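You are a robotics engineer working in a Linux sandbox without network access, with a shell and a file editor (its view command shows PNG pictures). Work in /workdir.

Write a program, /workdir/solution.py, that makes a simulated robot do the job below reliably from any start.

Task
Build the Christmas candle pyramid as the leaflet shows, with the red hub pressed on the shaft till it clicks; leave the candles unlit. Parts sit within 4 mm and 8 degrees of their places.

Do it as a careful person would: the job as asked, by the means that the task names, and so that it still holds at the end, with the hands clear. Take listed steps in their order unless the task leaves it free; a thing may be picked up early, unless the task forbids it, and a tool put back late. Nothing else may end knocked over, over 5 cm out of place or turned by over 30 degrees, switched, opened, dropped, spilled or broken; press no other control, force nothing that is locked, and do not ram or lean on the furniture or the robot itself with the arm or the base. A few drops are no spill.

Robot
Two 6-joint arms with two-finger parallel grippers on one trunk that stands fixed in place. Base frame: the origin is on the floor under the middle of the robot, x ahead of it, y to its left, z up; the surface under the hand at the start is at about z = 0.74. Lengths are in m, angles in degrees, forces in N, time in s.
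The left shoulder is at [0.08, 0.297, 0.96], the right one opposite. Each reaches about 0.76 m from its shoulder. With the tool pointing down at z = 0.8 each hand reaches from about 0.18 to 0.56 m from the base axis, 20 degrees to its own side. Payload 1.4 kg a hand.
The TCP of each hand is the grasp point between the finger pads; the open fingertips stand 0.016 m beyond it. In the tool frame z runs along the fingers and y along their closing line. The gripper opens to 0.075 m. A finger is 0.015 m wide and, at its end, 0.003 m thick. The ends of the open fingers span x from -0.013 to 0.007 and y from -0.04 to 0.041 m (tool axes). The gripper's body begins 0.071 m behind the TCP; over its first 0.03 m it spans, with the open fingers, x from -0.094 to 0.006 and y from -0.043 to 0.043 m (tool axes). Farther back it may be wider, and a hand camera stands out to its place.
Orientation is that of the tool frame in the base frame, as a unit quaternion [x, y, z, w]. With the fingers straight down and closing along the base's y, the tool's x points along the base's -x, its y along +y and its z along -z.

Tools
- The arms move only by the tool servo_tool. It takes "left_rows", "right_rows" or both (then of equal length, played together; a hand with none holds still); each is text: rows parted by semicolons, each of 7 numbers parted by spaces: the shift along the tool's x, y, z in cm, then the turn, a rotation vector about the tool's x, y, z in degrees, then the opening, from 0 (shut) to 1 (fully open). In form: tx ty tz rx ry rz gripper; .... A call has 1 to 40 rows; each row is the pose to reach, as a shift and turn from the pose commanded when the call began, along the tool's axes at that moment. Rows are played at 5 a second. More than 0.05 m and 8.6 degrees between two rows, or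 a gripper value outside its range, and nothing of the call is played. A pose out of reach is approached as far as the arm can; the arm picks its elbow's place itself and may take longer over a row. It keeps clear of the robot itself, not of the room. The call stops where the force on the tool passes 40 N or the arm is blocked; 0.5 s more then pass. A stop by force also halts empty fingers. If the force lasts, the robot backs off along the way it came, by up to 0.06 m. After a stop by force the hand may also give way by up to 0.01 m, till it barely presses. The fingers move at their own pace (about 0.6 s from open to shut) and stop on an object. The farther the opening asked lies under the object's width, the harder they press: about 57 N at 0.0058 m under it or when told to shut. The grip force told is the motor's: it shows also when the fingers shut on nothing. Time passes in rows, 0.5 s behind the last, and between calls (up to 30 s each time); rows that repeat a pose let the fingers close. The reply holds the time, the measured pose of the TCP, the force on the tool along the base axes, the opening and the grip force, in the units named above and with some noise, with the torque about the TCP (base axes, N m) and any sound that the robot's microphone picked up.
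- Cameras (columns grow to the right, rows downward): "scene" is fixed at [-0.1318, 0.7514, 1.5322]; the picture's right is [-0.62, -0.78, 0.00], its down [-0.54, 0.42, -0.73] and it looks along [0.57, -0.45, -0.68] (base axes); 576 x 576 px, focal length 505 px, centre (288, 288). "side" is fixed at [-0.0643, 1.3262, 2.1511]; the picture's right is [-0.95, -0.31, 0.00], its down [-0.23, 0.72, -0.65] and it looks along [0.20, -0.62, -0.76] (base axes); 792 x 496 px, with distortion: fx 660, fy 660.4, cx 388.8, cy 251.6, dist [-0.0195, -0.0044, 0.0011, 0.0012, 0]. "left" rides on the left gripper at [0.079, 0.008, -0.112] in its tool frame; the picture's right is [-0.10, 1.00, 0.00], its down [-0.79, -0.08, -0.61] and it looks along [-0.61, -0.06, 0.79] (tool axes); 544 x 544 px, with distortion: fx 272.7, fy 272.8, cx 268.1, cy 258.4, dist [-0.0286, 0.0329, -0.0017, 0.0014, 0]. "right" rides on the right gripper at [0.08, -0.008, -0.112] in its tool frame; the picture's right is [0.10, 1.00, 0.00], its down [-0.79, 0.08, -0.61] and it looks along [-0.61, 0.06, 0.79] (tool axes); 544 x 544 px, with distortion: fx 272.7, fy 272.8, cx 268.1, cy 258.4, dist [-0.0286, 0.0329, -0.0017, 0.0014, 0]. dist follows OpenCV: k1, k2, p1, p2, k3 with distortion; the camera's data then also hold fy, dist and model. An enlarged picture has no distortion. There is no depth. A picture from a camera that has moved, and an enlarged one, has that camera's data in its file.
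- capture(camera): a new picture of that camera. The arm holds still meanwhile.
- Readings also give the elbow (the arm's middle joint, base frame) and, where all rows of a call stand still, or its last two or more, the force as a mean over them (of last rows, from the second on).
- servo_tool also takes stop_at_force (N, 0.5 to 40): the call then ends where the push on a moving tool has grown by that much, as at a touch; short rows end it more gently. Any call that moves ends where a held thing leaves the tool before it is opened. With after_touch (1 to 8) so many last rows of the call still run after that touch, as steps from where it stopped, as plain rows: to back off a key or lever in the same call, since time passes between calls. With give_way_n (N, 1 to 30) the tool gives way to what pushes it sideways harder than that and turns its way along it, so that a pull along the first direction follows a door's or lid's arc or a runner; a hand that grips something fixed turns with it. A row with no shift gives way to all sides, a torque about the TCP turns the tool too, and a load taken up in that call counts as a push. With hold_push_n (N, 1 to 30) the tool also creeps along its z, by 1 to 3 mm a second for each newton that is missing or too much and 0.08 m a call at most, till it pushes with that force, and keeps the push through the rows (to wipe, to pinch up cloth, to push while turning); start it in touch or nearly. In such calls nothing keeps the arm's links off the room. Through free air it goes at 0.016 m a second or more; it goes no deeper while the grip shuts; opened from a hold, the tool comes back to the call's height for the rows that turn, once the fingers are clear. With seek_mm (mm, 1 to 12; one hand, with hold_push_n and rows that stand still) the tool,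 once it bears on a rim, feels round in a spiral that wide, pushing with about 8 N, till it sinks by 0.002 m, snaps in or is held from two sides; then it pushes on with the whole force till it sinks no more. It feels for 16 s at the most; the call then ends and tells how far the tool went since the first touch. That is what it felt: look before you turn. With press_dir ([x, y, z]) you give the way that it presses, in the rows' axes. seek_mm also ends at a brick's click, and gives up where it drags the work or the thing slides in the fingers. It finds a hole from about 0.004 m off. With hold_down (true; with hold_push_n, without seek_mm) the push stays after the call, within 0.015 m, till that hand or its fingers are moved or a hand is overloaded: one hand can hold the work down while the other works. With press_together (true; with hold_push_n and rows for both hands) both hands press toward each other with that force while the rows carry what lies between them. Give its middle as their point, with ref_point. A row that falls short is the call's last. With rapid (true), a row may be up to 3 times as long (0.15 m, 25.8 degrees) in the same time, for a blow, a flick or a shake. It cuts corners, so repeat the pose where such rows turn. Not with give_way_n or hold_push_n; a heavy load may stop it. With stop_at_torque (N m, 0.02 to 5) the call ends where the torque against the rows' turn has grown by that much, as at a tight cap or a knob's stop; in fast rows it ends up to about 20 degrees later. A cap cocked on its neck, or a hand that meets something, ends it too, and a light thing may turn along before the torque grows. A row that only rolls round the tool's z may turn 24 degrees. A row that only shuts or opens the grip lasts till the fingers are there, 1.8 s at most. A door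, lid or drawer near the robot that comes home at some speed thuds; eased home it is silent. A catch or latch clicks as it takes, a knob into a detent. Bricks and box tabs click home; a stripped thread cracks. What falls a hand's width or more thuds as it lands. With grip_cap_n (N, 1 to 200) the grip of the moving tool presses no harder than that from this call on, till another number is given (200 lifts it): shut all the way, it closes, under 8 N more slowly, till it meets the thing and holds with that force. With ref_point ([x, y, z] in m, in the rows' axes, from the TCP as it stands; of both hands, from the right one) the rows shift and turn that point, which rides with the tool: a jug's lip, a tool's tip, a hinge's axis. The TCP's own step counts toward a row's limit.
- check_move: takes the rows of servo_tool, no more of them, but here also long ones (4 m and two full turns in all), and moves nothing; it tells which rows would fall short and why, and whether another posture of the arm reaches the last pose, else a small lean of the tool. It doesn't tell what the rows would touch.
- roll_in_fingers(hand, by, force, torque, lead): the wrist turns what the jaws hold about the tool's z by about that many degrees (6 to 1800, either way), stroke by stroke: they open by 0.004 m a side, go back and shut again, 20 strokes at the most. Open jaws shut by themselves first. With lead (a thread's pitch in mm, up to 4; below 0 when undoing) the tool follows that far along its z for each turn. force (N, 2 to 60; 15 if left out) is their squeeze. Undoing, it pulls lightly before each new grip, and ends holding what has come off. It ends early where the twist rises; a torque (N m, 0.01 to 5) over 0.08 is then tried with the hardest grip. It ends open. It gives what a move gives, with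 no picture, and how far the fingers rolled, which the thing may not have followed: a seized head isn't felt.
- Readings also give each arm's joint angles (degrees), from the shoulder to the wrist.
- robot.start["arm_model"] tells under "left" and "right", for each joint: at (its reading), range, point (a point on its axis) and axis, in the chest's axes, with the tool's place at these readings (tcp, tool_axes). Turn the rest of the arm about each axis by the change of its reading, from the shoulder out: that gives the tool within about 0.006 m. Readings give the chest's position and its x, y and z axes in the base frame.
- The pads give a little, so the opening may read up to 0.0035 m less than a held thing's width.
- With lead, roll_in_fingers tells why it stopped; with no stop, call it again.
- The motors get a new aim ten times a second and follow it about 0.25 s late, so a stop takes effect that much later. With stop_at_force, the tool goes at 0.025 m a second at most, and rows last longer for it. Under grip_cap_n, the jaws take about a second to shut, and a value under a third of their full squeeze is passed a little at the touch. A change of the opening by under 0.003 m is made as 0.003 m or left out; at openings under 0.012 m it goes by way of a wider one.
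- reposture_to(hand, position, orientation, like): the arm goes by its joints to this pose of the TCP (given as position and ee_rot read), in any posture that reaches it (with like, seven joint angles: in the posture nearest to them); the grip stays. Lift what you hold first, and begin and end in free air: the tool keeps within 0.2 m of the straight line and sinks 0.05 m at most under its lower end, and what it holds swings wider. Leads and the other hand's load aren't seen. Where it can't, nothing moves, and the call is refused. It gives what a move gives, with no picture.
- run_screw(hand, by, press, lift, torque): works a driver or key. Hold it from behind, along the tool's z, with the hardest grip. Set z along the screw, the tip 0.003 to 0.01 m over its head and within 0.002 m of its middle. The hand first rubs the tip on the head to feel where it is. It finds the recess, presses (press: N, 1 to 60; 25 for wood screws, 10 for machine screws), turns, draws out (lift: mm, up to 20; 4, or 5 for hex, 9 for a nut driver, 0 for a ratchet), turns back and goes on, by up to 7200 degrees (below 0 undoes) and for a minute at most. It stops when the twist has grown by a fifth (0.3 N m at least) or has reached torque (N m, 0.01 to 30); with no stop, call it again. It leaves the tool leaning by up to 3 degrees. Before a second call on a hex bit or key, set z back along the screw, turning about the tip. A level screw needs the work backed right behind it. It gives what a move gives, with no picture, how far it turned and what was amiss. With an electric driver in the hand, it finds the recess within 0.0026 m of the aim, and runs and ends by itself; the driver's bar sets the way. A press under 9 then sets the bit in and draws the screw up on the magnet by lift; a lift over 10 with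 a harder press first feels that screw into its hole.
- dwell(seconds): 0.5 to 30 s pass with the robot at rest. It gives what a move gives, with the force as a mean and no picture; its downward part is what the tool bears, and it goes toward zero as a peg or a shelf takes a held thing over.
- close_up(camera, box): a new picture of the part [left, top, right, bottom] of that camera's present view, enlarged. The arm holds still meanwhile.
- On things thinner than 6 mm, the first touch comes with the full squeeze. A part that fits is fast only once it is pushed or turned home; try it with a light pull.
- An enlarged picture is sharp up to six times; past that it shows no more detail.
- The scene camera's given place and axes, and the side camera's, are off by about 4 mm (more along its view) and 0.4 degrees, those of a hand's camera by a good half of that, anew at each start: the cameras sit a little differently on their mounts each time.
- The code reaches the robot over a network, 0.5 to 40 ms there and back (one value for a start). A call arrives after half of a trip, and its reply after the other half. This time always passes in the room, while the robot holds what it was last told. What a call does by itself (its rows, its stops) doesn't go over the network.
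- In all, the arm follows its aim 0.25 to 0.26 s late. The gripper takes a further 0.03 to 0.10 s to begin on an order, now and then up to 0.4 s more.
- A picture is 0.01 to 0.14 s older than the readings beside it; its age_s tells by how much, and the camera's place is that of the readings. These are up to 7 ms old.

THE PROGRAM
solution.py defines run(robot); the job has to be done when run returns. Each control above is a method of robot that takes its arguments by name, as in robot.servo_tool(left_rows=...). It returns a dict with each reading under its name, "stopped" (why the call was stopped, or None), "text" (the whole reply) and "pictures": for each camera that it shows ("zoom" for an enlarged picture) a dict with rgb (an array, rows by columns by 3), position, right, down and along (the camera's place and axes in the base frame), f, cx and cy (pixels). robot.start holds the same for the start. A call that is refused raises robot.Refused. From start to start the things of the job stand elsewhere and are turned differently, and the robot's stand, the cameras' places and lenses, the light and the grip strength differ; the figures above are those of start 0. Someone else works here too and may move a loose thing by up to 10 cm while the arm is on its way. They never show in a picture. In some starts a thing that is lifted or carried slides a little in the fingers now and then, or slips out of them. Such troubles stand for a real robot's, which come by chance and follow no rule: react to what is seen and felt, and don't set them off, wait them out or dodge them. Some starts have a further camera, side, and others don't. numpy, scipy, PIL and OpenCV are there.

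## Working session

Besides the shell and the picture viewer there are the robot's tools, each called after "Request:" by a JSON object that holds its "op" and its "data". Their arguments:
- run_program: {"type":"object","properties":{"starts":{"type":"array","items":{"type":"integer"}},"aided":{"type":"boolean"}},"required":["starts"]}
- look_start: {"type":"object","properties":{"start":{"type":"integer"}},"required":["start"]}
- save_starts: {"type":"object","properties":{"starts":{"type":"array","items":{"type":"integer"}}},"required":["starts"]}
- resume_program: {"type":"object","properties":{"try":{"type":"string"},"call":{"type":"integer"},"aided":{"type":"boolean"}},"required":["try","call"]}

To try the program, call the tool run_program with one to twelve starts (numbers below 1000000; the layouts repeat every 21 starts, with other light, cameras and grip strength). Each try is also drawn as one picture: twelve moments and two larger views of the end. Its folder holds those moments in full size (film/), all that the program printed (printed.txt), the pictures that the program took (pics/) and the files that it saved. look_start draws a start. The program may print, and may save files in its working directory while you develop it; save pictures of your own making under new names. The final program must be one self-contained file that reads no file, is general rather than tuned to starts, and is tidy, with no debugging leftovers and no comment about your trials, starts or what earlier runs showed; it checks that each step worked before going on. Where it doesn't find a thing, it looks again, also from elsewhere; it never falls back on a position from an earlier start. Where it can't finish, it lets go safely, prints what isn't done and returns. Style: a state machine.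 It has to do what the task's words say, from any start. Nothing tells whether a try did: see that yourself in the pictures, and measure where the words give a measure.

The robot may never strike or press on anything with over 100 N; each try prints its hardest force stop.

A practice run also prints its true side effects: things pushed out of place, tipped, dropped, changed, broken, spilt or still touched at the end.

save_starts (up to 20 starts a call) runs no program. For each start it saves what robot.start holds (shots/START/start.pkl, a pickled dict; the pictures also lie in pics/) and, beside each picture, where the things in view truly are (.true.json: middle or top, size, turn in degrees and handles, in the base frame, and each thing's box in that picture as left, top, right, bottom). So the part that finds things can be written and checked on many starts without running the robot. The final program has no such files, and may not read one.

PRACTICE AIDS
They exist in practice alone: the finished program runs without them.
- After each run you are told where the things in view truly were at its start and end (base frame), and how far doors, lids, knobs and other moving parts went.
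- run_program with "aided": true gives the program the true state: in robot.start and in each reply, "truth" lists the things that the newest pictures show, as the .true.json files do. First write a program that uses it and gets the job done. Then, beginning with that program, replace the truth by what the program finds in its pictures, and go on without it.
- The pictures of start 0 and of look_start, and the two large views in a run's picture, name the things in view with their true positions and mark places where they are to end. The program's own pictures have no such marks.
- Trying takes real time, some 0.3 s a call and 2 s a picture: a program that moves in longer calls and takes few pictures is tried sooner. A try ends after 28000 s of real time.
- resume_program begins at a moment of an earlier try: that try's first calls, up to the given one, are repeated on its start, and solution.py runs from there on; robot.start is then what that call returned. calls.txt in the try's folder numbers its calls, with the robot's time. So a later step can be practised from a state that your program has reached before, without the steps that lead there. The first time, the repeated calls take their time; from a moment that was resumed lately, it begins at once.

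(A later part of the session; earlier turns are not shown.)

View /workdir/tmp/a.png

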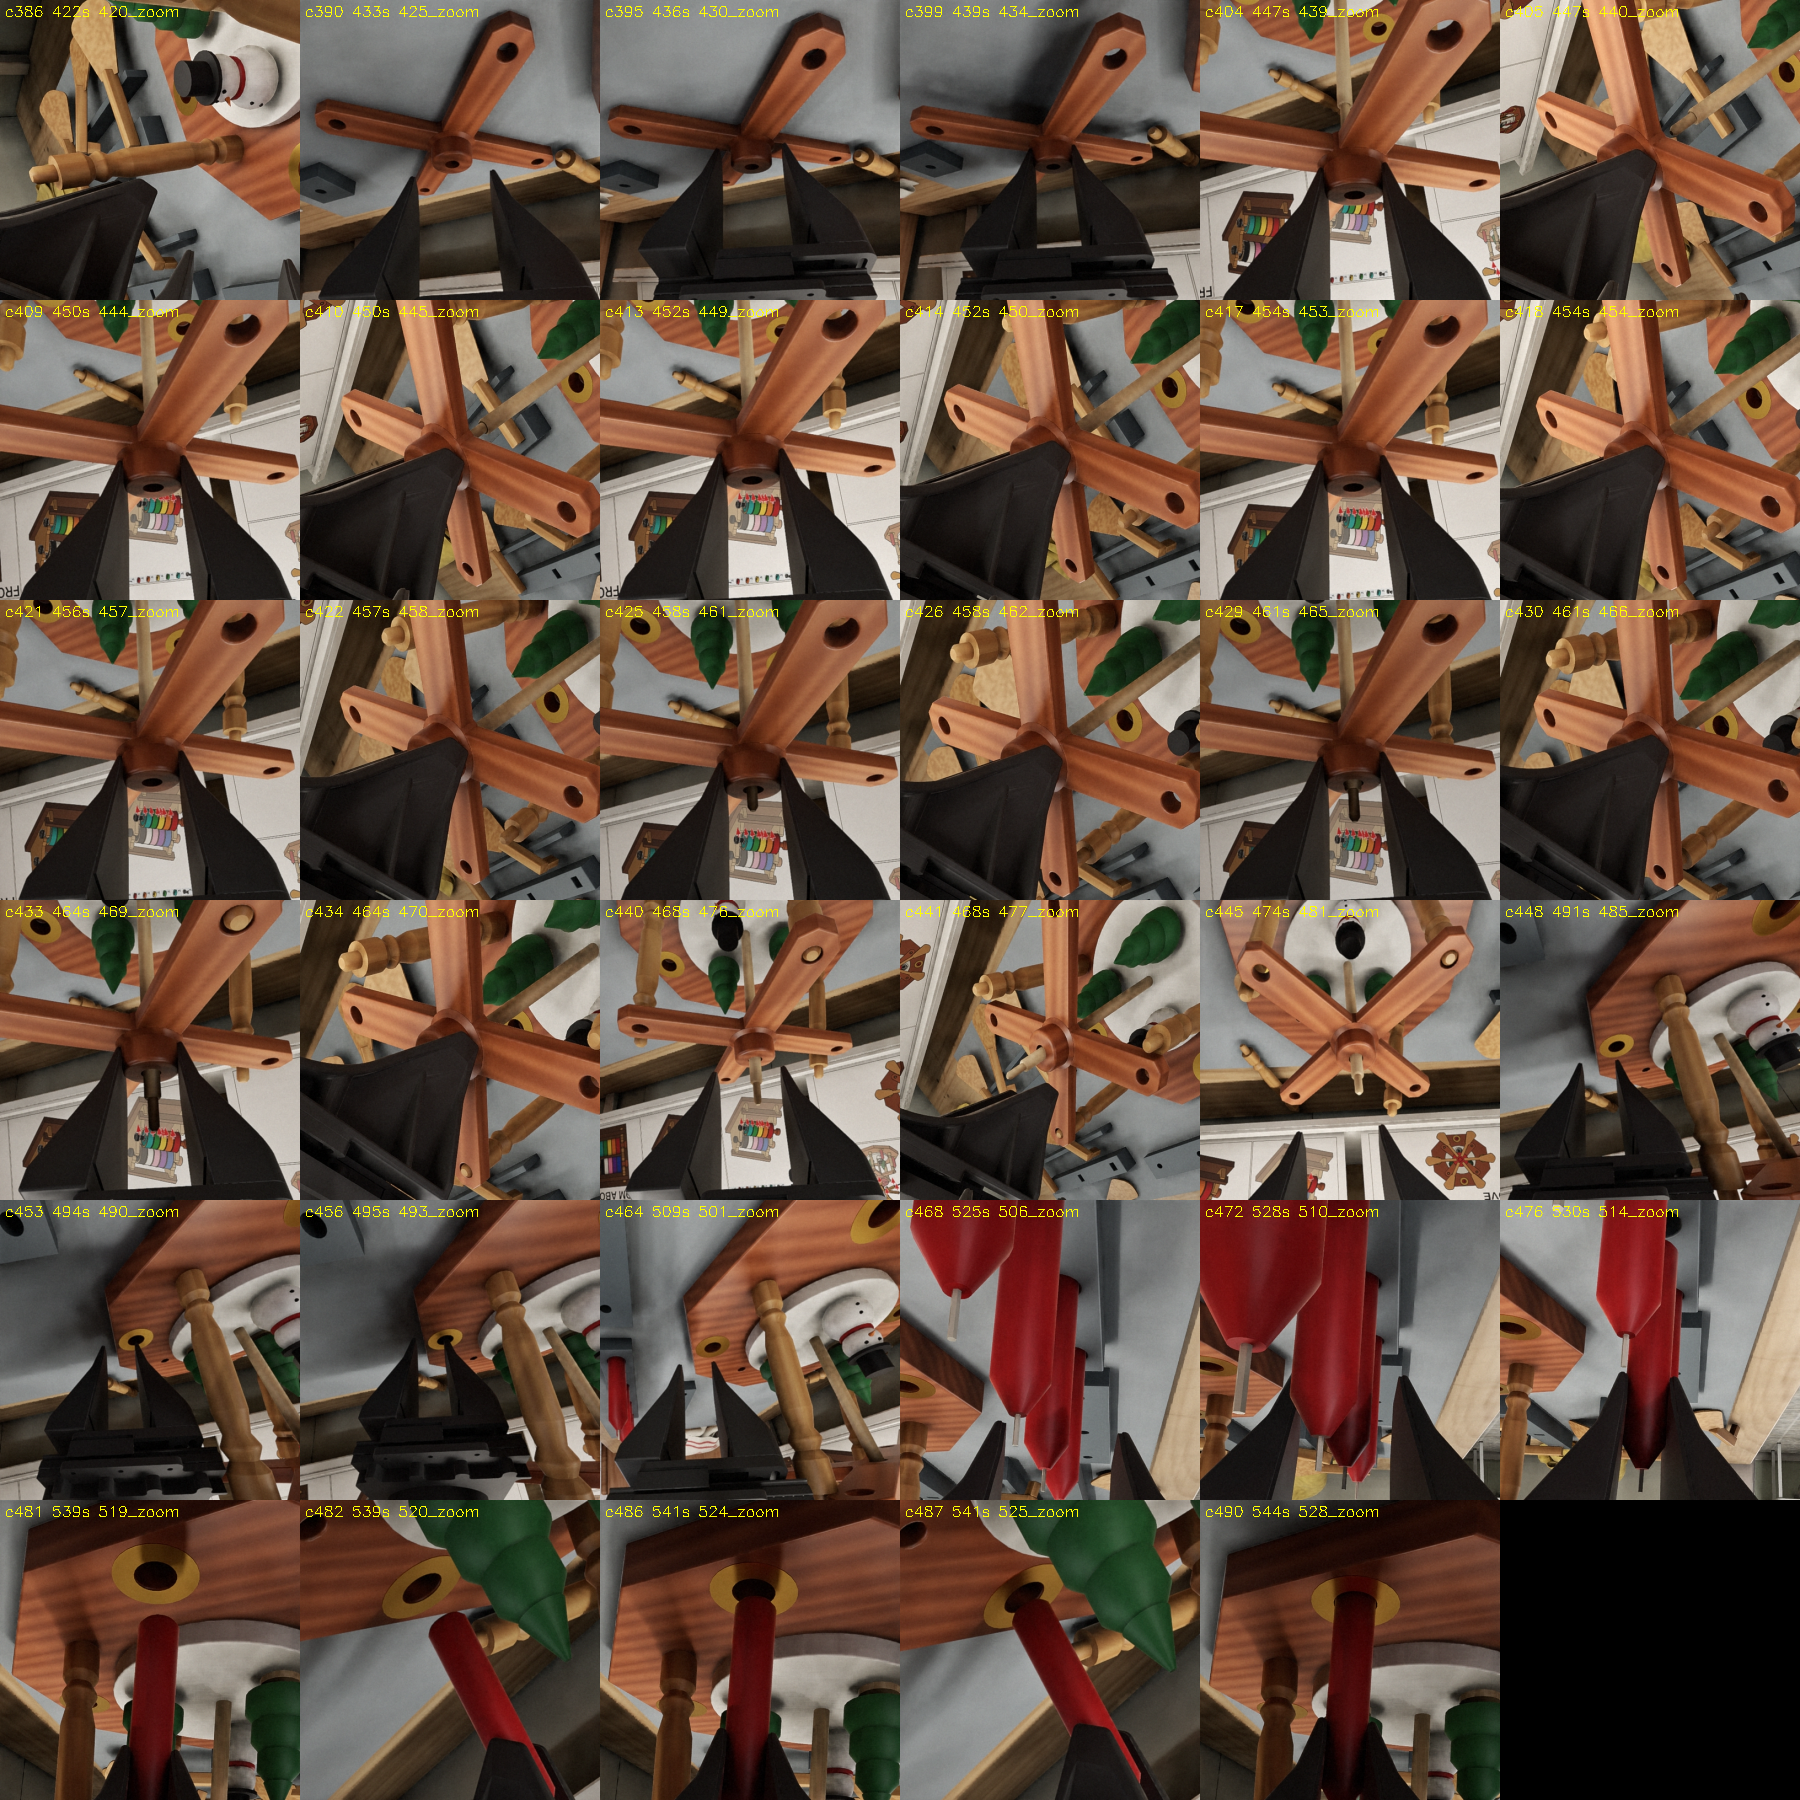

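```bash
cd /workdir; python3 dev/pc.py 047_start242 300 6 236 388 1 whole
```

```text
40
```

View /workdir/tmp/a.png

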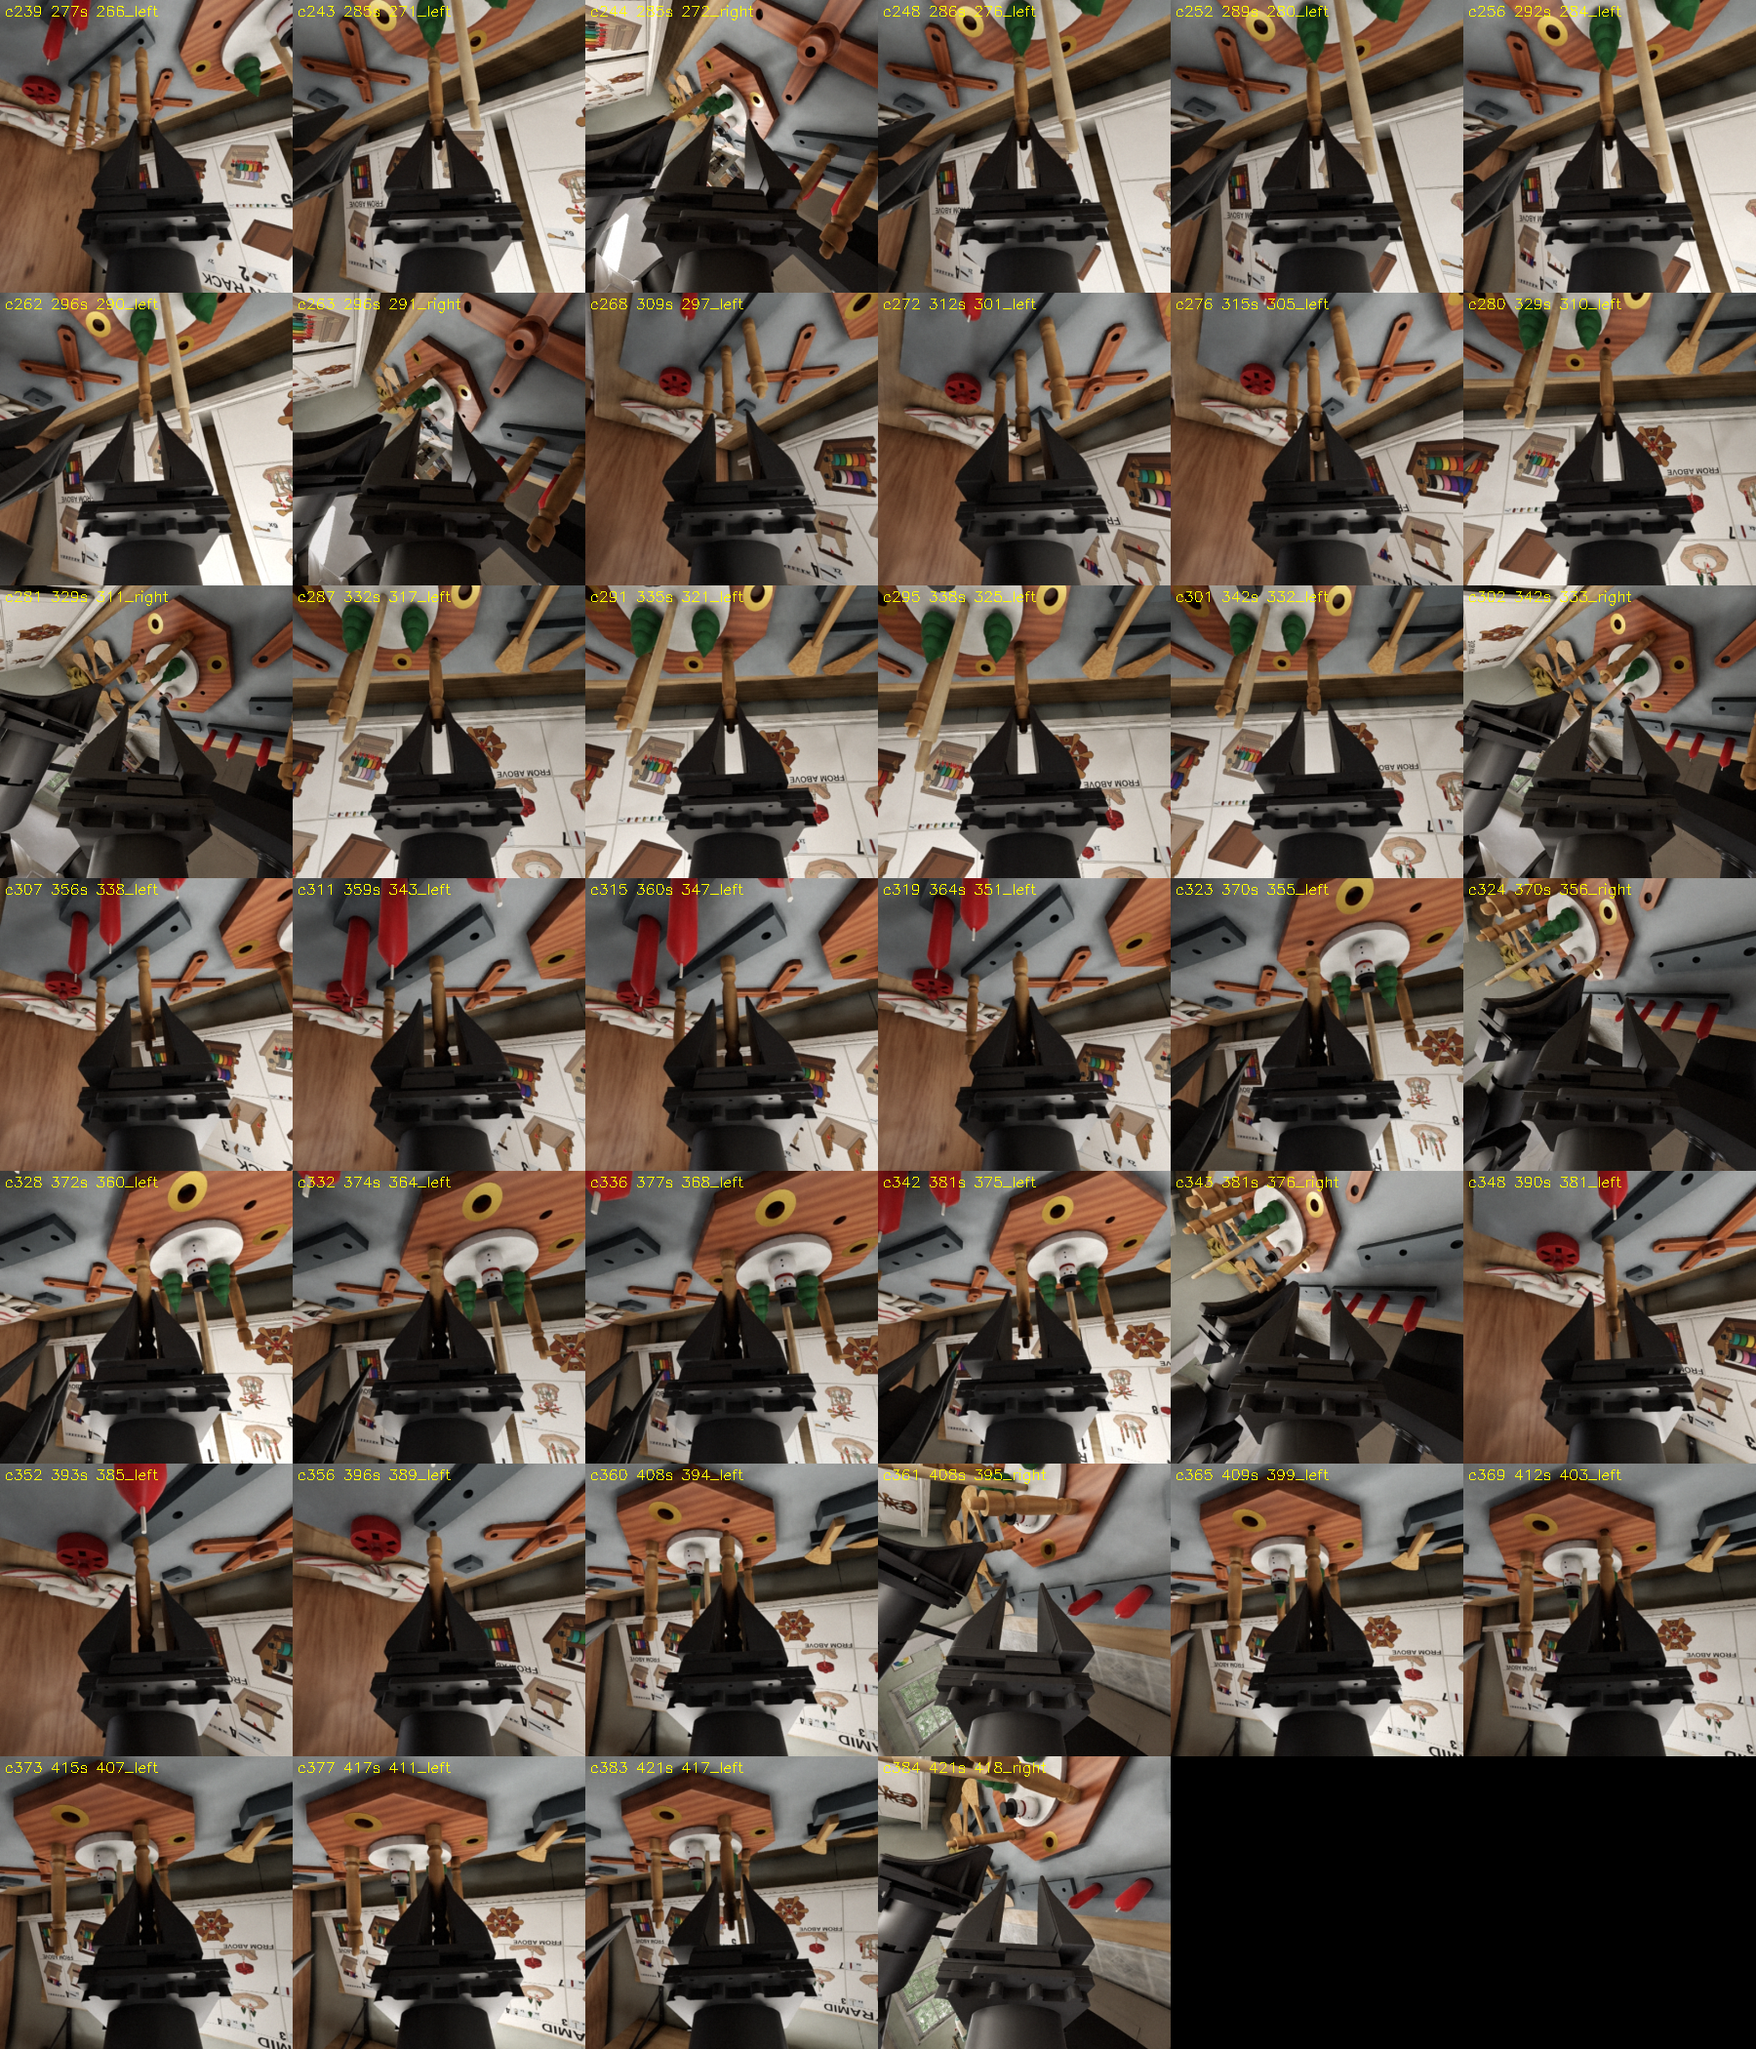

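```bash
cd /workdir; sed -n 380,392p runs/047_start242/calls.txt; python3 dev/pc.py 047_start242 544 3 383 390 1 ''; cat src/g_plan.py
```

```text
380 418.6 s servo_tool
381 419.7 s servo_tool
382 421.4 s servo_tool
383 421.4 s capture
384 421.4 s capture
385 421.5 s close_up
386 421.5 s close_up
387 427.3 s servo_tool
388 432.6 s servo_tool
389 432.6 s capture
390 432.6 s close_up
391 434.0 s servo_tool
392 435.3 s servo_tool
6


# ---------------------------------------------------------------------------------------------
# Planning: clearance from the room, the kit and the other arm; ways between postures.
# ---------------------------------------------------------------------------------------------

ROOM = vec(
    ((-212, -380, -99), (130, 380, -1.5)),     # tray, which a fingertip may just touch
    ((-999, -600, -999), (220, 600, -10.5)),   # table, likewise
    ((-310, -999, -99), (400, -570, 999)),     # armoire
    ((-999, 580, -99), (400, 999, 999)),       # left wall
    ((128, -450, 55), (400, 450, 105)),        # ledge under the leaflets
    ((155, -450, 55), (400, 450, 190)),        # leaflets
    ((170, -999, 190), (400, 999, 999)),
    ((30, -520, 497), (400, 520, 999)),        # shelf
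    ((-110, 415, -9), (110, 600, 35)),         # cloths
    ((-230, -560, -9), (100, -392, 28))) * MM
RIMS = np.vstack([np.linspace(*ends, 150) for ends in vec(
    ((-212, -380, -1), (-212, 380, -1)), ((-212, -380, -1), (130, -380, -1)), ((-212, 380, -1), (130, 380, -1)),
    ((128, -450, 55), (128, 450, 55)), ((128, -450, 105), (128, 450, 105)), ((155, -450, 190), (155, 450, 190))) * MM])
TRUNK = vec([(-0.4, -0.44, 0.84), (0.185, 0.44, 0.905)],
            [(0, 0.23, 0.9), (0.135, 0.37, 1.03)], [(0, -0.37, 0.9), (0.135, -0.23, 1.03)])


def box_distance(points, boxes):
    """From points (..., 3) to the nearest of some boxes, each given by two corners."""
    nearest = np.full(points.shape[:-1], 1.0)
    low, high = points.reshape(-1, 3).min(0) - 0.08, points.reshape(-1, 3).max(0) + 0.08
    for start, end in boxes[(boxes[:, 0] < high).all(1) & (boxes[:, 1] > low).all(1)]:
        out = np.maximum(start - points, points - end)
        nearest = np.minimum(nearest, norm(np.maximum(out, 0)) + np.minimum(out.max(-1), 0))
    return nearest


def hand_distance(arm, points, opening):
    """How far points, given in the tool's axes, lie from the fingers; the body counts as 3 mm larger."""
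    folded = points.copy()
    folded[..., 1] = np.abs(points[..., 1]) - opening / 2
    body = np.minimum(arm.hand.shape.distance(points), arm.stalk.shape.distance(points - np.float32(arm.stalk.local[:3, 3])))
    return np.minimum(arm.fingers[0].shape.distance(folded), body - 3 * MM)


def hand_points(arm, opening, which, load=None):
    """The skin or the corners of the hand and its load, in the tool's axes."""
    places = [np.zeros(3), arm.stalk.local[:3, 3], EY * opening / 2, -EY * opening / 2]
    points = [getattr(frame.shape, which) + place for frame, place in zip(arm.solids(), places)]
    return np.vstack(points + ([apply(load[1], getattr(load[0], which))] if load else []))


def hull(arm, q, opening, load=None):
    """The hand's corners, the arm's balls and their radii in some postures, as the robot itself takes them to be."""
    readings = q - arm.errors(q, 0, arm.state)
    return (apply(arm_frames(arm.root, readings)[2], hand_points(arm, opening, 'corners', load)),
            link_balls(arm.root, readings), LINK_RADII + LINK_MARGINS + arm.shyness)


def arms_apart(a, b):
    """The room between two hulls."""
    def between(points, other):
        return (norm(points[..., None, :] - other[1][..., None, :, :]) - other[2]).min(-1)

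    return np.min([(between(a[1], b) - a[2]).min(-1), between(a[0], b).min(-1) - 11 * MM, between(b[0], a).min(-1) - 11 * MM], 0)


class Space:
    """What an arm has to keep clear of. The first of the solids is the tray."""

    def __init__(self, arm, solids, other=None):
        self.arm = arm
        self.other = other and hull(other, other.q, other.width)
        solids = list(solids) + (other.solids() if other else [])
        cloud = np.vstack([apply(solid.T, solid.shape.skin) for solid in solids] + [solids[0].shape.edges[:, :3]])
        self.cloud = np.float32(cloud[(cloud[:, 2] > 0.5 * MM) | (box_distance(cloud, ROOM[:1]) > 2 * MM)])
        self.coarse = thinned(self.cloud[self.cloud[:, 2] > 30 * MM], 15 * MM)
        self.cloud = np.vstack([self.cloud, np.float32(RIMS)])

    def clearance(self, q, opening, load=None):
        """The least gap in each posture, up to FAR. load is a shape and its pose in the hand."""
        q = np.reshape(q, (-1, 6))
        return np.concatenate([self.gaps(q[k:k + 12], opening, load) for k in range(0, len(q), 12)] + [np.zeros(0)])

    def gaps(self, q, opening, load):
        arm = self.arm
        T, balls = arm.pose_at(q), arm.balls_at(q)
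        corners = apply(T, hand_points(arm, opening, 'corners', load))
        furniture = box_distance(corners, ROOM).min(1)
        gaps = [furniture, 5 * furniture, (box_distance(balls, ROOM) - LINK_RADII).min(1),
                box_distance(apply(inv(arm.stand), corners), TRUNK).min(1) - 5 * MM,
                (box_distance(apply(inv(arm.stand), balls[:, 5:]), TRUNK) - LINK_RADII[5:]).min(1)]
        if len(self.coarse):
            squares = (balls ** 2).sum(-1)[..., None] - 2 * balls @ self.coarse.T + (self.coarse ** 2).sum(1)
            gaps.append((np.sqrt(np.maximum(squares.min(2), 0)) - LINK_RADII).min(1) - 10 * MM)
        if self.other:
            gaps.append(arms_apart(hull(arm, q, opening, load), self.other))
        low, high = corners.min((0, 1)) - FAR, corners.max((0, 1)) + FAR
        near = self.cloud[((self.cloud > low) & (self.cloud < high)).all(1)]
        if len(near):
            gaps.append(hand_distance(arm, apply(np.float32(inv(T)), near), opening).min(1))
            if load:
                gaps.append(load[0].distance(apply(np.float32(inv(T @ load[1])), near)).min(1) - 2 * MM)
        return np.minimum(np.min(gaps, 0), FAR - 3 * MM)

    def way(self, start, goal, opening, load=None):
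        """Postures that lead from start to goal, found by growing a tree from each; None if there are none.
        The longer the search takes, the less room it asks for."""
        arm, rng, ends = self.arm, np.random.default_rng(0), np.array([start, goal])
        at_ends = np.minimum(self.clearance(ends, opening, load), 14 * MM) - 1.5 * MM

        def marks(q):
            return apply(arm.pose_at(q), vec((0, 0, 0), (0.09, 0, -0.12), (-0.04, 0, -0.2)))

        def apart(a, b):
            return norm(marks(a) - marks(b)).max(-1) + 0.06 * np.abs(a - b).max(-1)

        def advance(a, b, margin):
            """b if the straight way to it is free, or else a posture well short of what is in the way."""
            q = a + (b - a) * np.linspace(0, 1, 3 + int(apart(a, b) / (12 * MM)))[:, None]
            need = np.minimum(margin, (at_ends + apart(q[:, None], ends) / 8).min(1))
            for k in range(1, len(q), 6):
                tight = self.clearance(q[k:k + 6], opening, load) < need[k:k + 6]
                if tight.any():
                    return q[int((k + tight.argmax() - 1) * 0.7)]
            return b

        def grow(tree, target, margin):
            branch = tree[apart(np.array([branch[-1] for branch in tree]), target).argmin()]
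            reached = advance(branch[-1], target, margin)
            if reached is target or apart(reached, branch[-1]) > 10 * MM:
                tree.append(branch + [reached])
                return tree[-1]
            return branch

        def targets(end):
            """Postures around an end and, in turn, ones that are drawn back from the work."""
            yield end
            for size in itertools.cycle((0.04, 0.1, 0.06, 0.15)):
                T = arm.pose_at(end)
                step = (rng.normal(0, 0.5, 3) * (1, 1, 0) + EZ * rng.random() - T[:3, 2] * rng.random()) * size
                near = shifted(T, step)
                q = start + (goal - start) * rng.uniform(-0.1, 1.1) + rng.normal(0, 0.2, 6)
                q[1:3] += rng.uniform(-1, 0), rng.uniform(-0.4, 0.7)
                yield from (q for q, room in map(arm.angles, (near, arm.pose_at(q)))
                            if room > 0.02 and not (load and arm.pose_at(q)[0, 3] < min(TABLE_EDGE + 60 * MM, T[0, 3])))

        trees, sources = [[[start]], [[goal]]], [targets(start), targets(goal)]
        for k, margin in enumerate(np.repeat(vec(14, 8, 4, 1.5) * MM, (40, 60, 80, 150))):
            own = grow(trees[k % 2], next(sources[k % 2]), margin)
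            other = grow(trees[1 - k % 2], own[-1], margin)
            if other[-1] is own[-1]:
                path = (own + other[-2::-1])[::-1 if k % 2 else 1]
                way = [0]
                while way[-1] < len(path) - 1:
                    way.append(next((i for i in range(len(path) - 1, way[-1] + 1, -1)
                                     if advance(path[way[-1]], path[i], max(margin, 8 * MM)) is path[i]), way[-1] + 1))
                return np.array(path)[way[1:]]
        return None
```

```bash
cd /workdir; cat src/f_arm.py; sed -n 105,178p src/a_geo.py
```

```text
# ---------------------------------------------------------------------------------------------
# An arm. Its readings are off by some millimetres and degrees, so a Kalman filter learns from
# the hand camera where it stands, and each joint's offset, sag and play.
# ---------------------------------------------------------------------------------------------

FULL_OPENING = 75 * MM
KIT_GUESS = vec(0.53, 0.11, 0.749)
STAND, OFFSET, SAG, PLAY, STRAY, DRIFT = (slice(a, b) for a, b in
                                          ((0, 6), (6, 12), (12, 18), (18, 24), (24, 30), (30, 33)))
ARM_DOUBT = np.concatenate([vec(20, 20, 6) * MM, vec(0.6, 0.8, 2.5) * DEG, vec(0.5, 1.5, 1.5, 2.5, 2.5, 2.5) * DEG,
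                            vec(0, 0.15, 0.2, 0.8, 1.0, 0.5) * DEG, vec(0.07, 0.02, 0.02, 0.04, 0.06, 0.06) * DEG,
                            vec(0.06, 0.05, 0.08, 0.12, 0.15, 0.15) * DEG, vec(0.6, 0.6, 0.6) * MM])
SLACK = vec(0.13, 0.1, 0.1, 0.1, 0.1, 0.1) * DEG
STIFFNESS = vec(120, 120, 120, 11, 11, 11)
FRICTION_LAG = vec(0.03, 0.03, 0.1, 0.25, 0.18, 0.18) * DEG
LINK_RADII = vec(42, 45, 48, 42, 40, 40, 40, 46, 41) * MM
LINK_MARGINS = vec(9, 9, 15, 24, 24, 22, 15, 8, 8) * MM


class Blocked(Exception):
    """A move ended before its goal."""


class Stopped(Blocked):
    """The robot has ended a move, and has given both arms new aims that it doesn't tell."""


class Short(Stopped):
    """The robot has found a pose out of its reach."""


class NoWay(Blocked):
    """A move was not begun, as it would not have been safe."""


def link_balls(root, q):
    """Centres of the balls of LINK_RADII that cover the arm from its shoulder to its wrist."""
    points, axes, _ = arm_frames(root, q)
    shoulder, elbow, knuckle, wrist = (points[..., k, :] for k in (1, 2, 3, 4))
    fore = rz(q[..., 0]) @ ry(q[..., 1] + q[..., 2])
    return np.stack([(shoulder + elbow) / 2, (shoulder + 3 * elbow) / 4, elbow]
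                    + [elbow + fore @ (FOREARM * (share, 0, 0.95)) for share in (0.2, 0.4, 0.6, 0.8)]
                    + [knuckle, wrist + axes[..., 4, :] * 0.068], -2)


class Arm:
    """news is the latest of the robot's replies. The place that it gives for the camera differs from
    that of the TCP by a warp of some millimetres; the first is nearer the truth, but rows go by the second.
    Each time that the robot finds it too near the other arm, its shyness grows."""

    def __init__(self, robot, side, news):
        self.robot, self.side, self.news, self.warp = robot, side, news, np.zeros(3)
        self.root = vec(0.06, 0.3 if side == 'left' else -0.3, 0.96)
        self.anchor = pose(self.root - KIT_GUESS)
        self.state, self.covariance = np.zeros(len(ARM_DOUBT)), np.diag(ARM_DOUBT ** 2)
        self.state[PLAY][0] = SLACK[0]
        self.command = self.read_pose(robot.start)
        self.reading = arm_angles(self.root, self.command)[0]
        self.play, self.shyness = np.zeros(6), 0.0
        self.mount = inv(self.command) @ camera_pose(robot.start['pictures'][side])
        self.lens = robot.start['pictures'][side]
        self.hand = Frame(pose(), None, palm_shape())
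        self.camera = Frame(self.mount, self.hand)
        self.stalk = Frame(pose(self.mount[:3, 3]), self.hand, camera_shape())
        self.fingers = [Frame(pose(), self.hand, finger_shape(sign)) for sign in (1, -1)]
        for frame in self.solids():
            frame.blur = 1.5 * MM
        self.grip, self.held, self.gain, self.strain, self.droop, self.clicks = 1.0, None, None, 0.0, np.zeros(3), 0
        self.take_in(robot.start)

    def solids(self):
        return [self.hand, self.stalk] + self.fingers

    def load(self):
        return self.held and (self.held.shape, self.held.local)

    def read_pose(self, reply):
        return pose(reply[self.side + '_position'], Rotation.from_quat(reply[self.side + '_ee_rot']).as_matrix())

    # ----- from readings to the world and back

    def footing(self, state=None):
        state = self.state if state is None else state
        return shifted(nudged(self.anchor, state[STAND]), state[DRIFT])

    @property
    def stand(self):
        """The robot's base frame."""
        return self.footing() @ pose(-self.root)

    def errors(self, q, play, state):
        points, axes, T = arm_frames(np.zeros(3), q)
        weights = ((points[..., 2, :], 4, 1), (points[..., 3, :], 7, 2), (apply(T, (-0.035, 0, -0.11)), 9, 5))
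        torque = sum((np.cross(at[..., None, :] - points, -EZ * weight) * axes).sum(-1) * (np.arange(6) <= last)
                     for at, weight, last in weights)
        return state[OFFSET] + state[STRAY] + state[SAG] * torque - state[PLAY] * play

    def true_pose(self, state):
        q = self.reading + self.errors(self.reading, self.play, state)
        return self.footing(state) @ arm_frames(np.zeros(3), q)[2]

    def angles(self, T):
        """The true joint angles for hand poses, and the room that is left to the joints' limits."""
        q, room = arm_angles(np.zeros(3), inv(self.footing()) @ T)
        told = q - self.state[OFFSET]
        return q, np.minimum(room, np.minimum(told - JOINT_LOW, JOINT_HIGH - told).min(-1))

    def pose_at(self, q):
        return self.footing() @ arm_frames(np.zeros(3), q)[2]

    def balls_at(self, q):
        return apply(self.footing(), link_balls(np.zeros(3), q))

    @property
    def q(self):
        return self.angles(self.hand.T)[0]

    def moved_to(self, reading):
        step = reading - self.reading
        self.reading, self.play = reading, np.clip(self.play + step / SLACK, -1, 1)
        keep = np.ones(len(self.state))
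        keep[STRAY] = np.exp(-np.abs(step) / (4 * DEG) - norm(step) / (40 * DEG))
        keep[DRIFT] = math.exp(-norm(step) / (25 * DEG))
        self.state = self.state * keep
        self.covariance = self.covariance * np.outer(keep, keep) + np.diag((1 - keep ** 2) * ARM_DOUBT ** 2)
        self.hand.local = self.true_pose(self.state)

    def take_in(self, reply):
        self.news.update(reply)
        self.moved_to(arm_angles(self.root - self.warp, self.read_pose(reply))[0])
        self.width = reply[self.side + '_gripper_width']
        self.force = self.stand[:3, :3] @ reply[self.side + '_contact_force']
        for finger, sign in zip(self.fingers, (1, -1)):
            finger.local = pose((0, sign * self.width / 2, 0))

    def doubt(self):
        """The covariance of the hand's pose. Under strain the arm bends by more than it reads."""
        self.expected = self.true_pose(self.state)
        self.slopes = np.column_stack([gap(self.expected, self.true_pose(self.state + step)) / 1e-5
                                       for step in np.eye(len(self.state)) * 1e-5])
        self.before = self.slopes @ self.covariance @ self.slopes.T + spread(0.15, 0.03) + spread(3, 0.6) * self.strain ** 2
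        return self.before

    def forget(self):
        """The tray is loose, and a knock may have shifted it."""
        self.covariance[STAND, STAND] += spread((4, 4, 0), (0, 0, 0.6))

    def learn(self, covariance):
        """Takes in a fit that began with doubt() and has left the hand with this covariance."""
        gain = self.covariance @ self.slopes.T @ np.linalg.inv(self.before)
        self.state = self.state + gain @ gap(self.expected, self.hand.local)
        self.covariance = self.covariance - gain @ (self.before - covariance) @ gain.T

    # ----- moving

    def send(self, readings):
        """Plays poses, given as the joint readings that they should bring, in calls of 40 rows."""
        poses = arm_frames(self.root - self.warp, np.array(readings))[2]
        for first in range(0, len(poses), 40):
            part = poses[first:first + 40]
            steps = inv(self.command) @ part
            rows = np.column_stack([steps[:, :3, 3] * 100, rotvec(steps[:, :3, :3]) / DEG, np.full(len(steps), self.grip)])
            text = ';'.join(' '.join('%.4f' % value for value in row) for row in rows)
            reply = self.robot.servo_tool(**{self.side + '_rows': text})
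            self.command = part[-1]
            self.take_in(reply)
            self.clicks += any(sound in str(reply.get('heard')) for sound in ('snap', 'click'))
            if reply.get('heard'): log('   SOUND', reply['heard'])  # dev
            if reply['stopped'] or 'out of reach' in reply['text']:
                self.command = self.read_pose(reply)
                self.shyness += 6 * MM * ('other arm' in reply['text'])
                raise Stopped(reply['stopped']) if reply['stopped'] else Short('the arm has fallen short')

    def settle(self):
        """Gives the arm a known aim: the pose that it reads."""
        reply = self.robot.dwell(seconds=0.5)
        position, orientation, like = (list(map(float, reply[self.side + name])) for name in ('_position', '_ee_rot', '_joint angles'))
        with contextlib.suppress(self.robot.Refused):
            after = self.robot.reposture_to(hand=self.side, position=position, orientation=orientation, like=like)
            log('   settle', self.side, gap(self.command, self.read_pose(reply)) / vec(MM, MM, MM, DEG, DEG, DEG), gap(self.read_pose(reply), self.read_pose(after)) / vec(MM, MM, MM, DEG, DEG, DEG), after['time_s'] - reply['time_s'], after['stopped'])
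            self.command = self.read_pose(reply)
            self.take_in(after)

    def aim(self):
        return arm_angles(self.root - self.warp, self.command)[0]

    def lead(self, q, force):
        """How far the joints have to be told beyond a posture for the hand to push with a force there."""
        points, axes, T = arm_frames(np.zeros(3), q)
        return (axes * np.cross(T[:3, 3] - points, self.footing()[:3, :3].T @ force)).sum(1) / STIFFNESS

    def follow(self, waypoints, speeds, force=np.zeros(3)):
        """Goes through true joint angles, each at its speed in metres a row, leading the friction.
        No joint is told beyond its limit, as the robot would then change its aim without a word."""
        readings, last, play = [self.aim()], self.q, self.play
        for q, speed in zip(waypoints, np.broadcast_to(speeds, len(waypoints))):
            play = np.clip(play + (q - last) / SLACK, -1, 1)
            self.due = q - self.errors(q, play, self.state)
            goal = np.clip(self.due + FRICTION_LAG * play + self.lead(q, force), JOINT_LOW + 0.4 * DEG, JOINT_HIGH - 0.4 * DEG)
            start, last = readings[-1], q
            for count in range(1, 400):
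                stretch = start + (goal - start) * np.linspace(0, 1, count + 1)[:, None]
                poses = arm_frames(self.root, stretch)[2]
                steps = inv(poses[:-1]) @ poses[1:]
                if max(norm(steps[:, :3, 3]).max() / speed, norm(rotvec(steps[:, :3, :3])).max() / (7.5 * DEG)) <= 1:
                    break
            readings += list(stretch[1:])
        self.send(readings[1:])

    def shortfall(self):
        """By its own readings, how far the hand has stopped from where it was last sent."""
        now, due = self.pose_at(np.array([self.reading, self.due]))
        return due[:3, 3] - now[:3, 3]

    def reach(self, poses):
        """Joint angles for poses that lie no nearer to the joints' limits than is safe, or than the present one."""
        q, room = self.angles(np.array(poses))
        if room.min() < min(-0.03, self.angles(self.hand.T)[1] - 0.01):
            raise NoWay('out of reach')
        return q

    def line(self, T):
        """Joint angles along the straight way to a pose."""
        step = gap(self.hand.T, T)
        count = 1 + int(max(norm(step[:3]) / (20 * MM), norm(step[3:]) / (7 * DEG)))
        return self.reach([nudged(self.hand.T, step * (k + 1) / count) for k in range(count)])

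    def glide(self, T, speed):
        self.follow(self.line(T), speed)

    def creep(self, poses, push=0.0):
        """Goes slowly through poses that lie close together, allowing for the droop, and pushes down."""
        self.follow(self.reach(shifted(np.array(poses), self.droop)), 4 * MM, -EZ * push)

    def hover(self, T):
        """Creeps to a pose in free air and learns how far the soft joints let the hand droop there."""
        for _ in range(3):
            self.creep(self.pose_at(self.line(T)))
            miss = self.shortfall() - self.droop
            log('      hover', miss * 1000, 'droop', self.droop * 1000, 'warp', self.warp * 1000)
            self.droop = np.clip(self.droop + 0.4 * miss, -2.5 * MM, 2.5 * MM)
            if not 1.6 * MM < norm(miss * (1, 1, 0.6)) < 6 * MM:
                break

        self.grip = float(np.clip(opening / FULL_OPENING, 0, 1))
        self.send([self.aim()] * 2)

    # ----- pictures

    def snap(self, spot=None, radius=None):
        """A picture from the hand, or an enlarged one of what lies within radius of a spot."""
        if spot is None:
            picture = self.robot.capture(camera=self.side)['pictures'][self.side]
        else:
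            whole = View(self.lens, self.camera)
            pixel, depth = whole.pixels(spot)
            half = int(np.clip(radius * whole.focal[0] / depth, whole.size[0] / 12 + 1, whole.size.min() / 2 - 1))
            left, top = (int(v) for v in np.clip(whole.distorted(pixel) - half, 0, whole.size - 2 * half))
            box = [left, top, left + 2 * half, top + 2 * half]
            picture = self.robot.close_up(camera=self.side, box=box)['pictures']['zoom']
        seen = camera_pose(picture) @ inv(self.mount)
        self.warp = (seen - self.read_pose(self.news))[:3, 3]
        self.moved_to(arm_angles(self.root, seen)[0])
        return View(picture, self.camera, self.gain)
    """The pose shifted by step[:3] and turned about its own origin by step[3:], in the outer axes."""
    return pose(T[:3, 3] + step[:3], rot(step[3:]) @ T[:3, :3])


def gap(A, B):
    """The step that takes pose A to pose B."""
    return np.concatenate([B[:3, 3] - A[:3, 3], rotvec(B[:3, :3] @ A[:3, :3].T)])


def yaw_of(T):
    return math.atan2(T[1, 0] - T[0, 1], T[0, 0] + T[1, 1])


def polar(radius, angle, z=0.0):
    return vec(radius * math.cos(angle), radius * math.sin(angle), z)


# ---------------------------------------------------------------------------------------------
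# Arm kinematics. The six angles are swing, shoulder, elbow, wrist pitch, wrist yaw and roll,
# all zero with the upper arm upright, the forearm ahead and the fingers pointing down.
# ---------------------------------------------------------------------------------------------

SHOULDER_AHEAD = 0.02
UPPER_ARM = 0.264
FOREARM = vec(0.245, 0, 0.06)
WRIST_DROP = 0.074
WRIST_TO_TCP = vec(0.044, 0, 0.1663)
FINGERS_DOWN = np.diag([-1.0, 1.0, -1.0])
JOINT_LOW = vec(-148, -88, -88, -178, -88, -118) * DEG
JOINT_HIGH = vec(148, 118, 85, -2, 88, 118) * DEG


def arm_frames(root, q):
    """The joints' places (..., 6, 3), their axes (..., 6, 3) and the tool's pose."""
    q = np.asarray(q, float)
    swing = rz(q[..., 0])
    upper = swing @ ry(q[..., 1])
    fore = upper @ ry(q[..., 2])
    pitch = fore @ ry(q[..., 3])
    yaw = pitch @ rx(q[..., 4])
    tool = yaw @ rz(q[..., 5]) @ FINGERS_DOWN
    shoulder = root + swing[..., 0] * SHOULDER_AHEAD
    elbow = shoulder + upper[..., 2] * UPPER_ARM
    knuckle = elbow + fore @ FOREARM
    wrist = knuckle - pitch[..., 2] * WRIST_DROP
    points = np.stack([root + 0 * wrist, shoulder, elbow, knuckle, wrist, wrist], -2)
    axes = np.stack([swing[..., 2]] + [swing[..., 1]] * 3 + [pitch[..., 0], yaw[..., 2]], -2)
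    return points, axes, pose(wrist + tool @ WRIST_TO_TCP, tool)


def arm_angles(root, T):
    """Joint angles for tool poses, and the room left to the nearest limit (below 0: out of reach)."""
    wrist = T[..., :3, 3] - T[..., :3, :3] @ WRIST_TO_TCP - root
    swing = np.arctan2(wrist[..., 1], wrist[..., 0])
    M = rz(-swing) @ T[..., :3, :3] @ FINGERS_DOWN
    pitch = np.arctan2(M[..., 0, 2], M[..., 2, 2])
    yaw = -np.arcsin(np.clip(M[..., 1, 2], -1, 1))
    roll = np.arctan2(M[..., 1, 0], M[..., 1, 1])
    ahead = norm(wrist[..., :2]) - SHOULDER_AHEAD + WRIST_DROP * np.sin(pitch)
    up = wrist[..., 2] + WRIST_DROP * np.cos(pitch)
    fore = norm(FOREARM)
    cosine = (ahead ** 2 + up ** 2 - UPPER_ARM ** 2 - fore ** 2) / (2 * UPPER_ARM * fore)
    bend = np.arccos(np.clip(cosine, -1, 1))
    shoulder = np.arctan2(ahead, up) - np.arctan2(fore * np.sin(bend), UPPER_ARM + fore * np.cos(bend))
    elbow = bend - math.atan2(FOREARM[0], FOREARM[2])
    q = np.stack([swing, shoulder, elbow, wrap(pitch - shoulder - elbow + math.pi / 2) - math.pi / 2,
                  yaw, roll], -1)
    room = np.minimum(q - JOINT_LOW, JOINT_HIGH - q).min(-1)
    return q, np.minimum(room, (0.97 - cosine) * 2)


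def tool_axes(heading, lean, spin=0.0):
    """Fingers down with the camera behind, leaned toward the heading and spun about their own axis."""
    return rz(heading) @ ry(-np.asarray(lean)) @ rz(spin) @ FINGERS_DOWN
```

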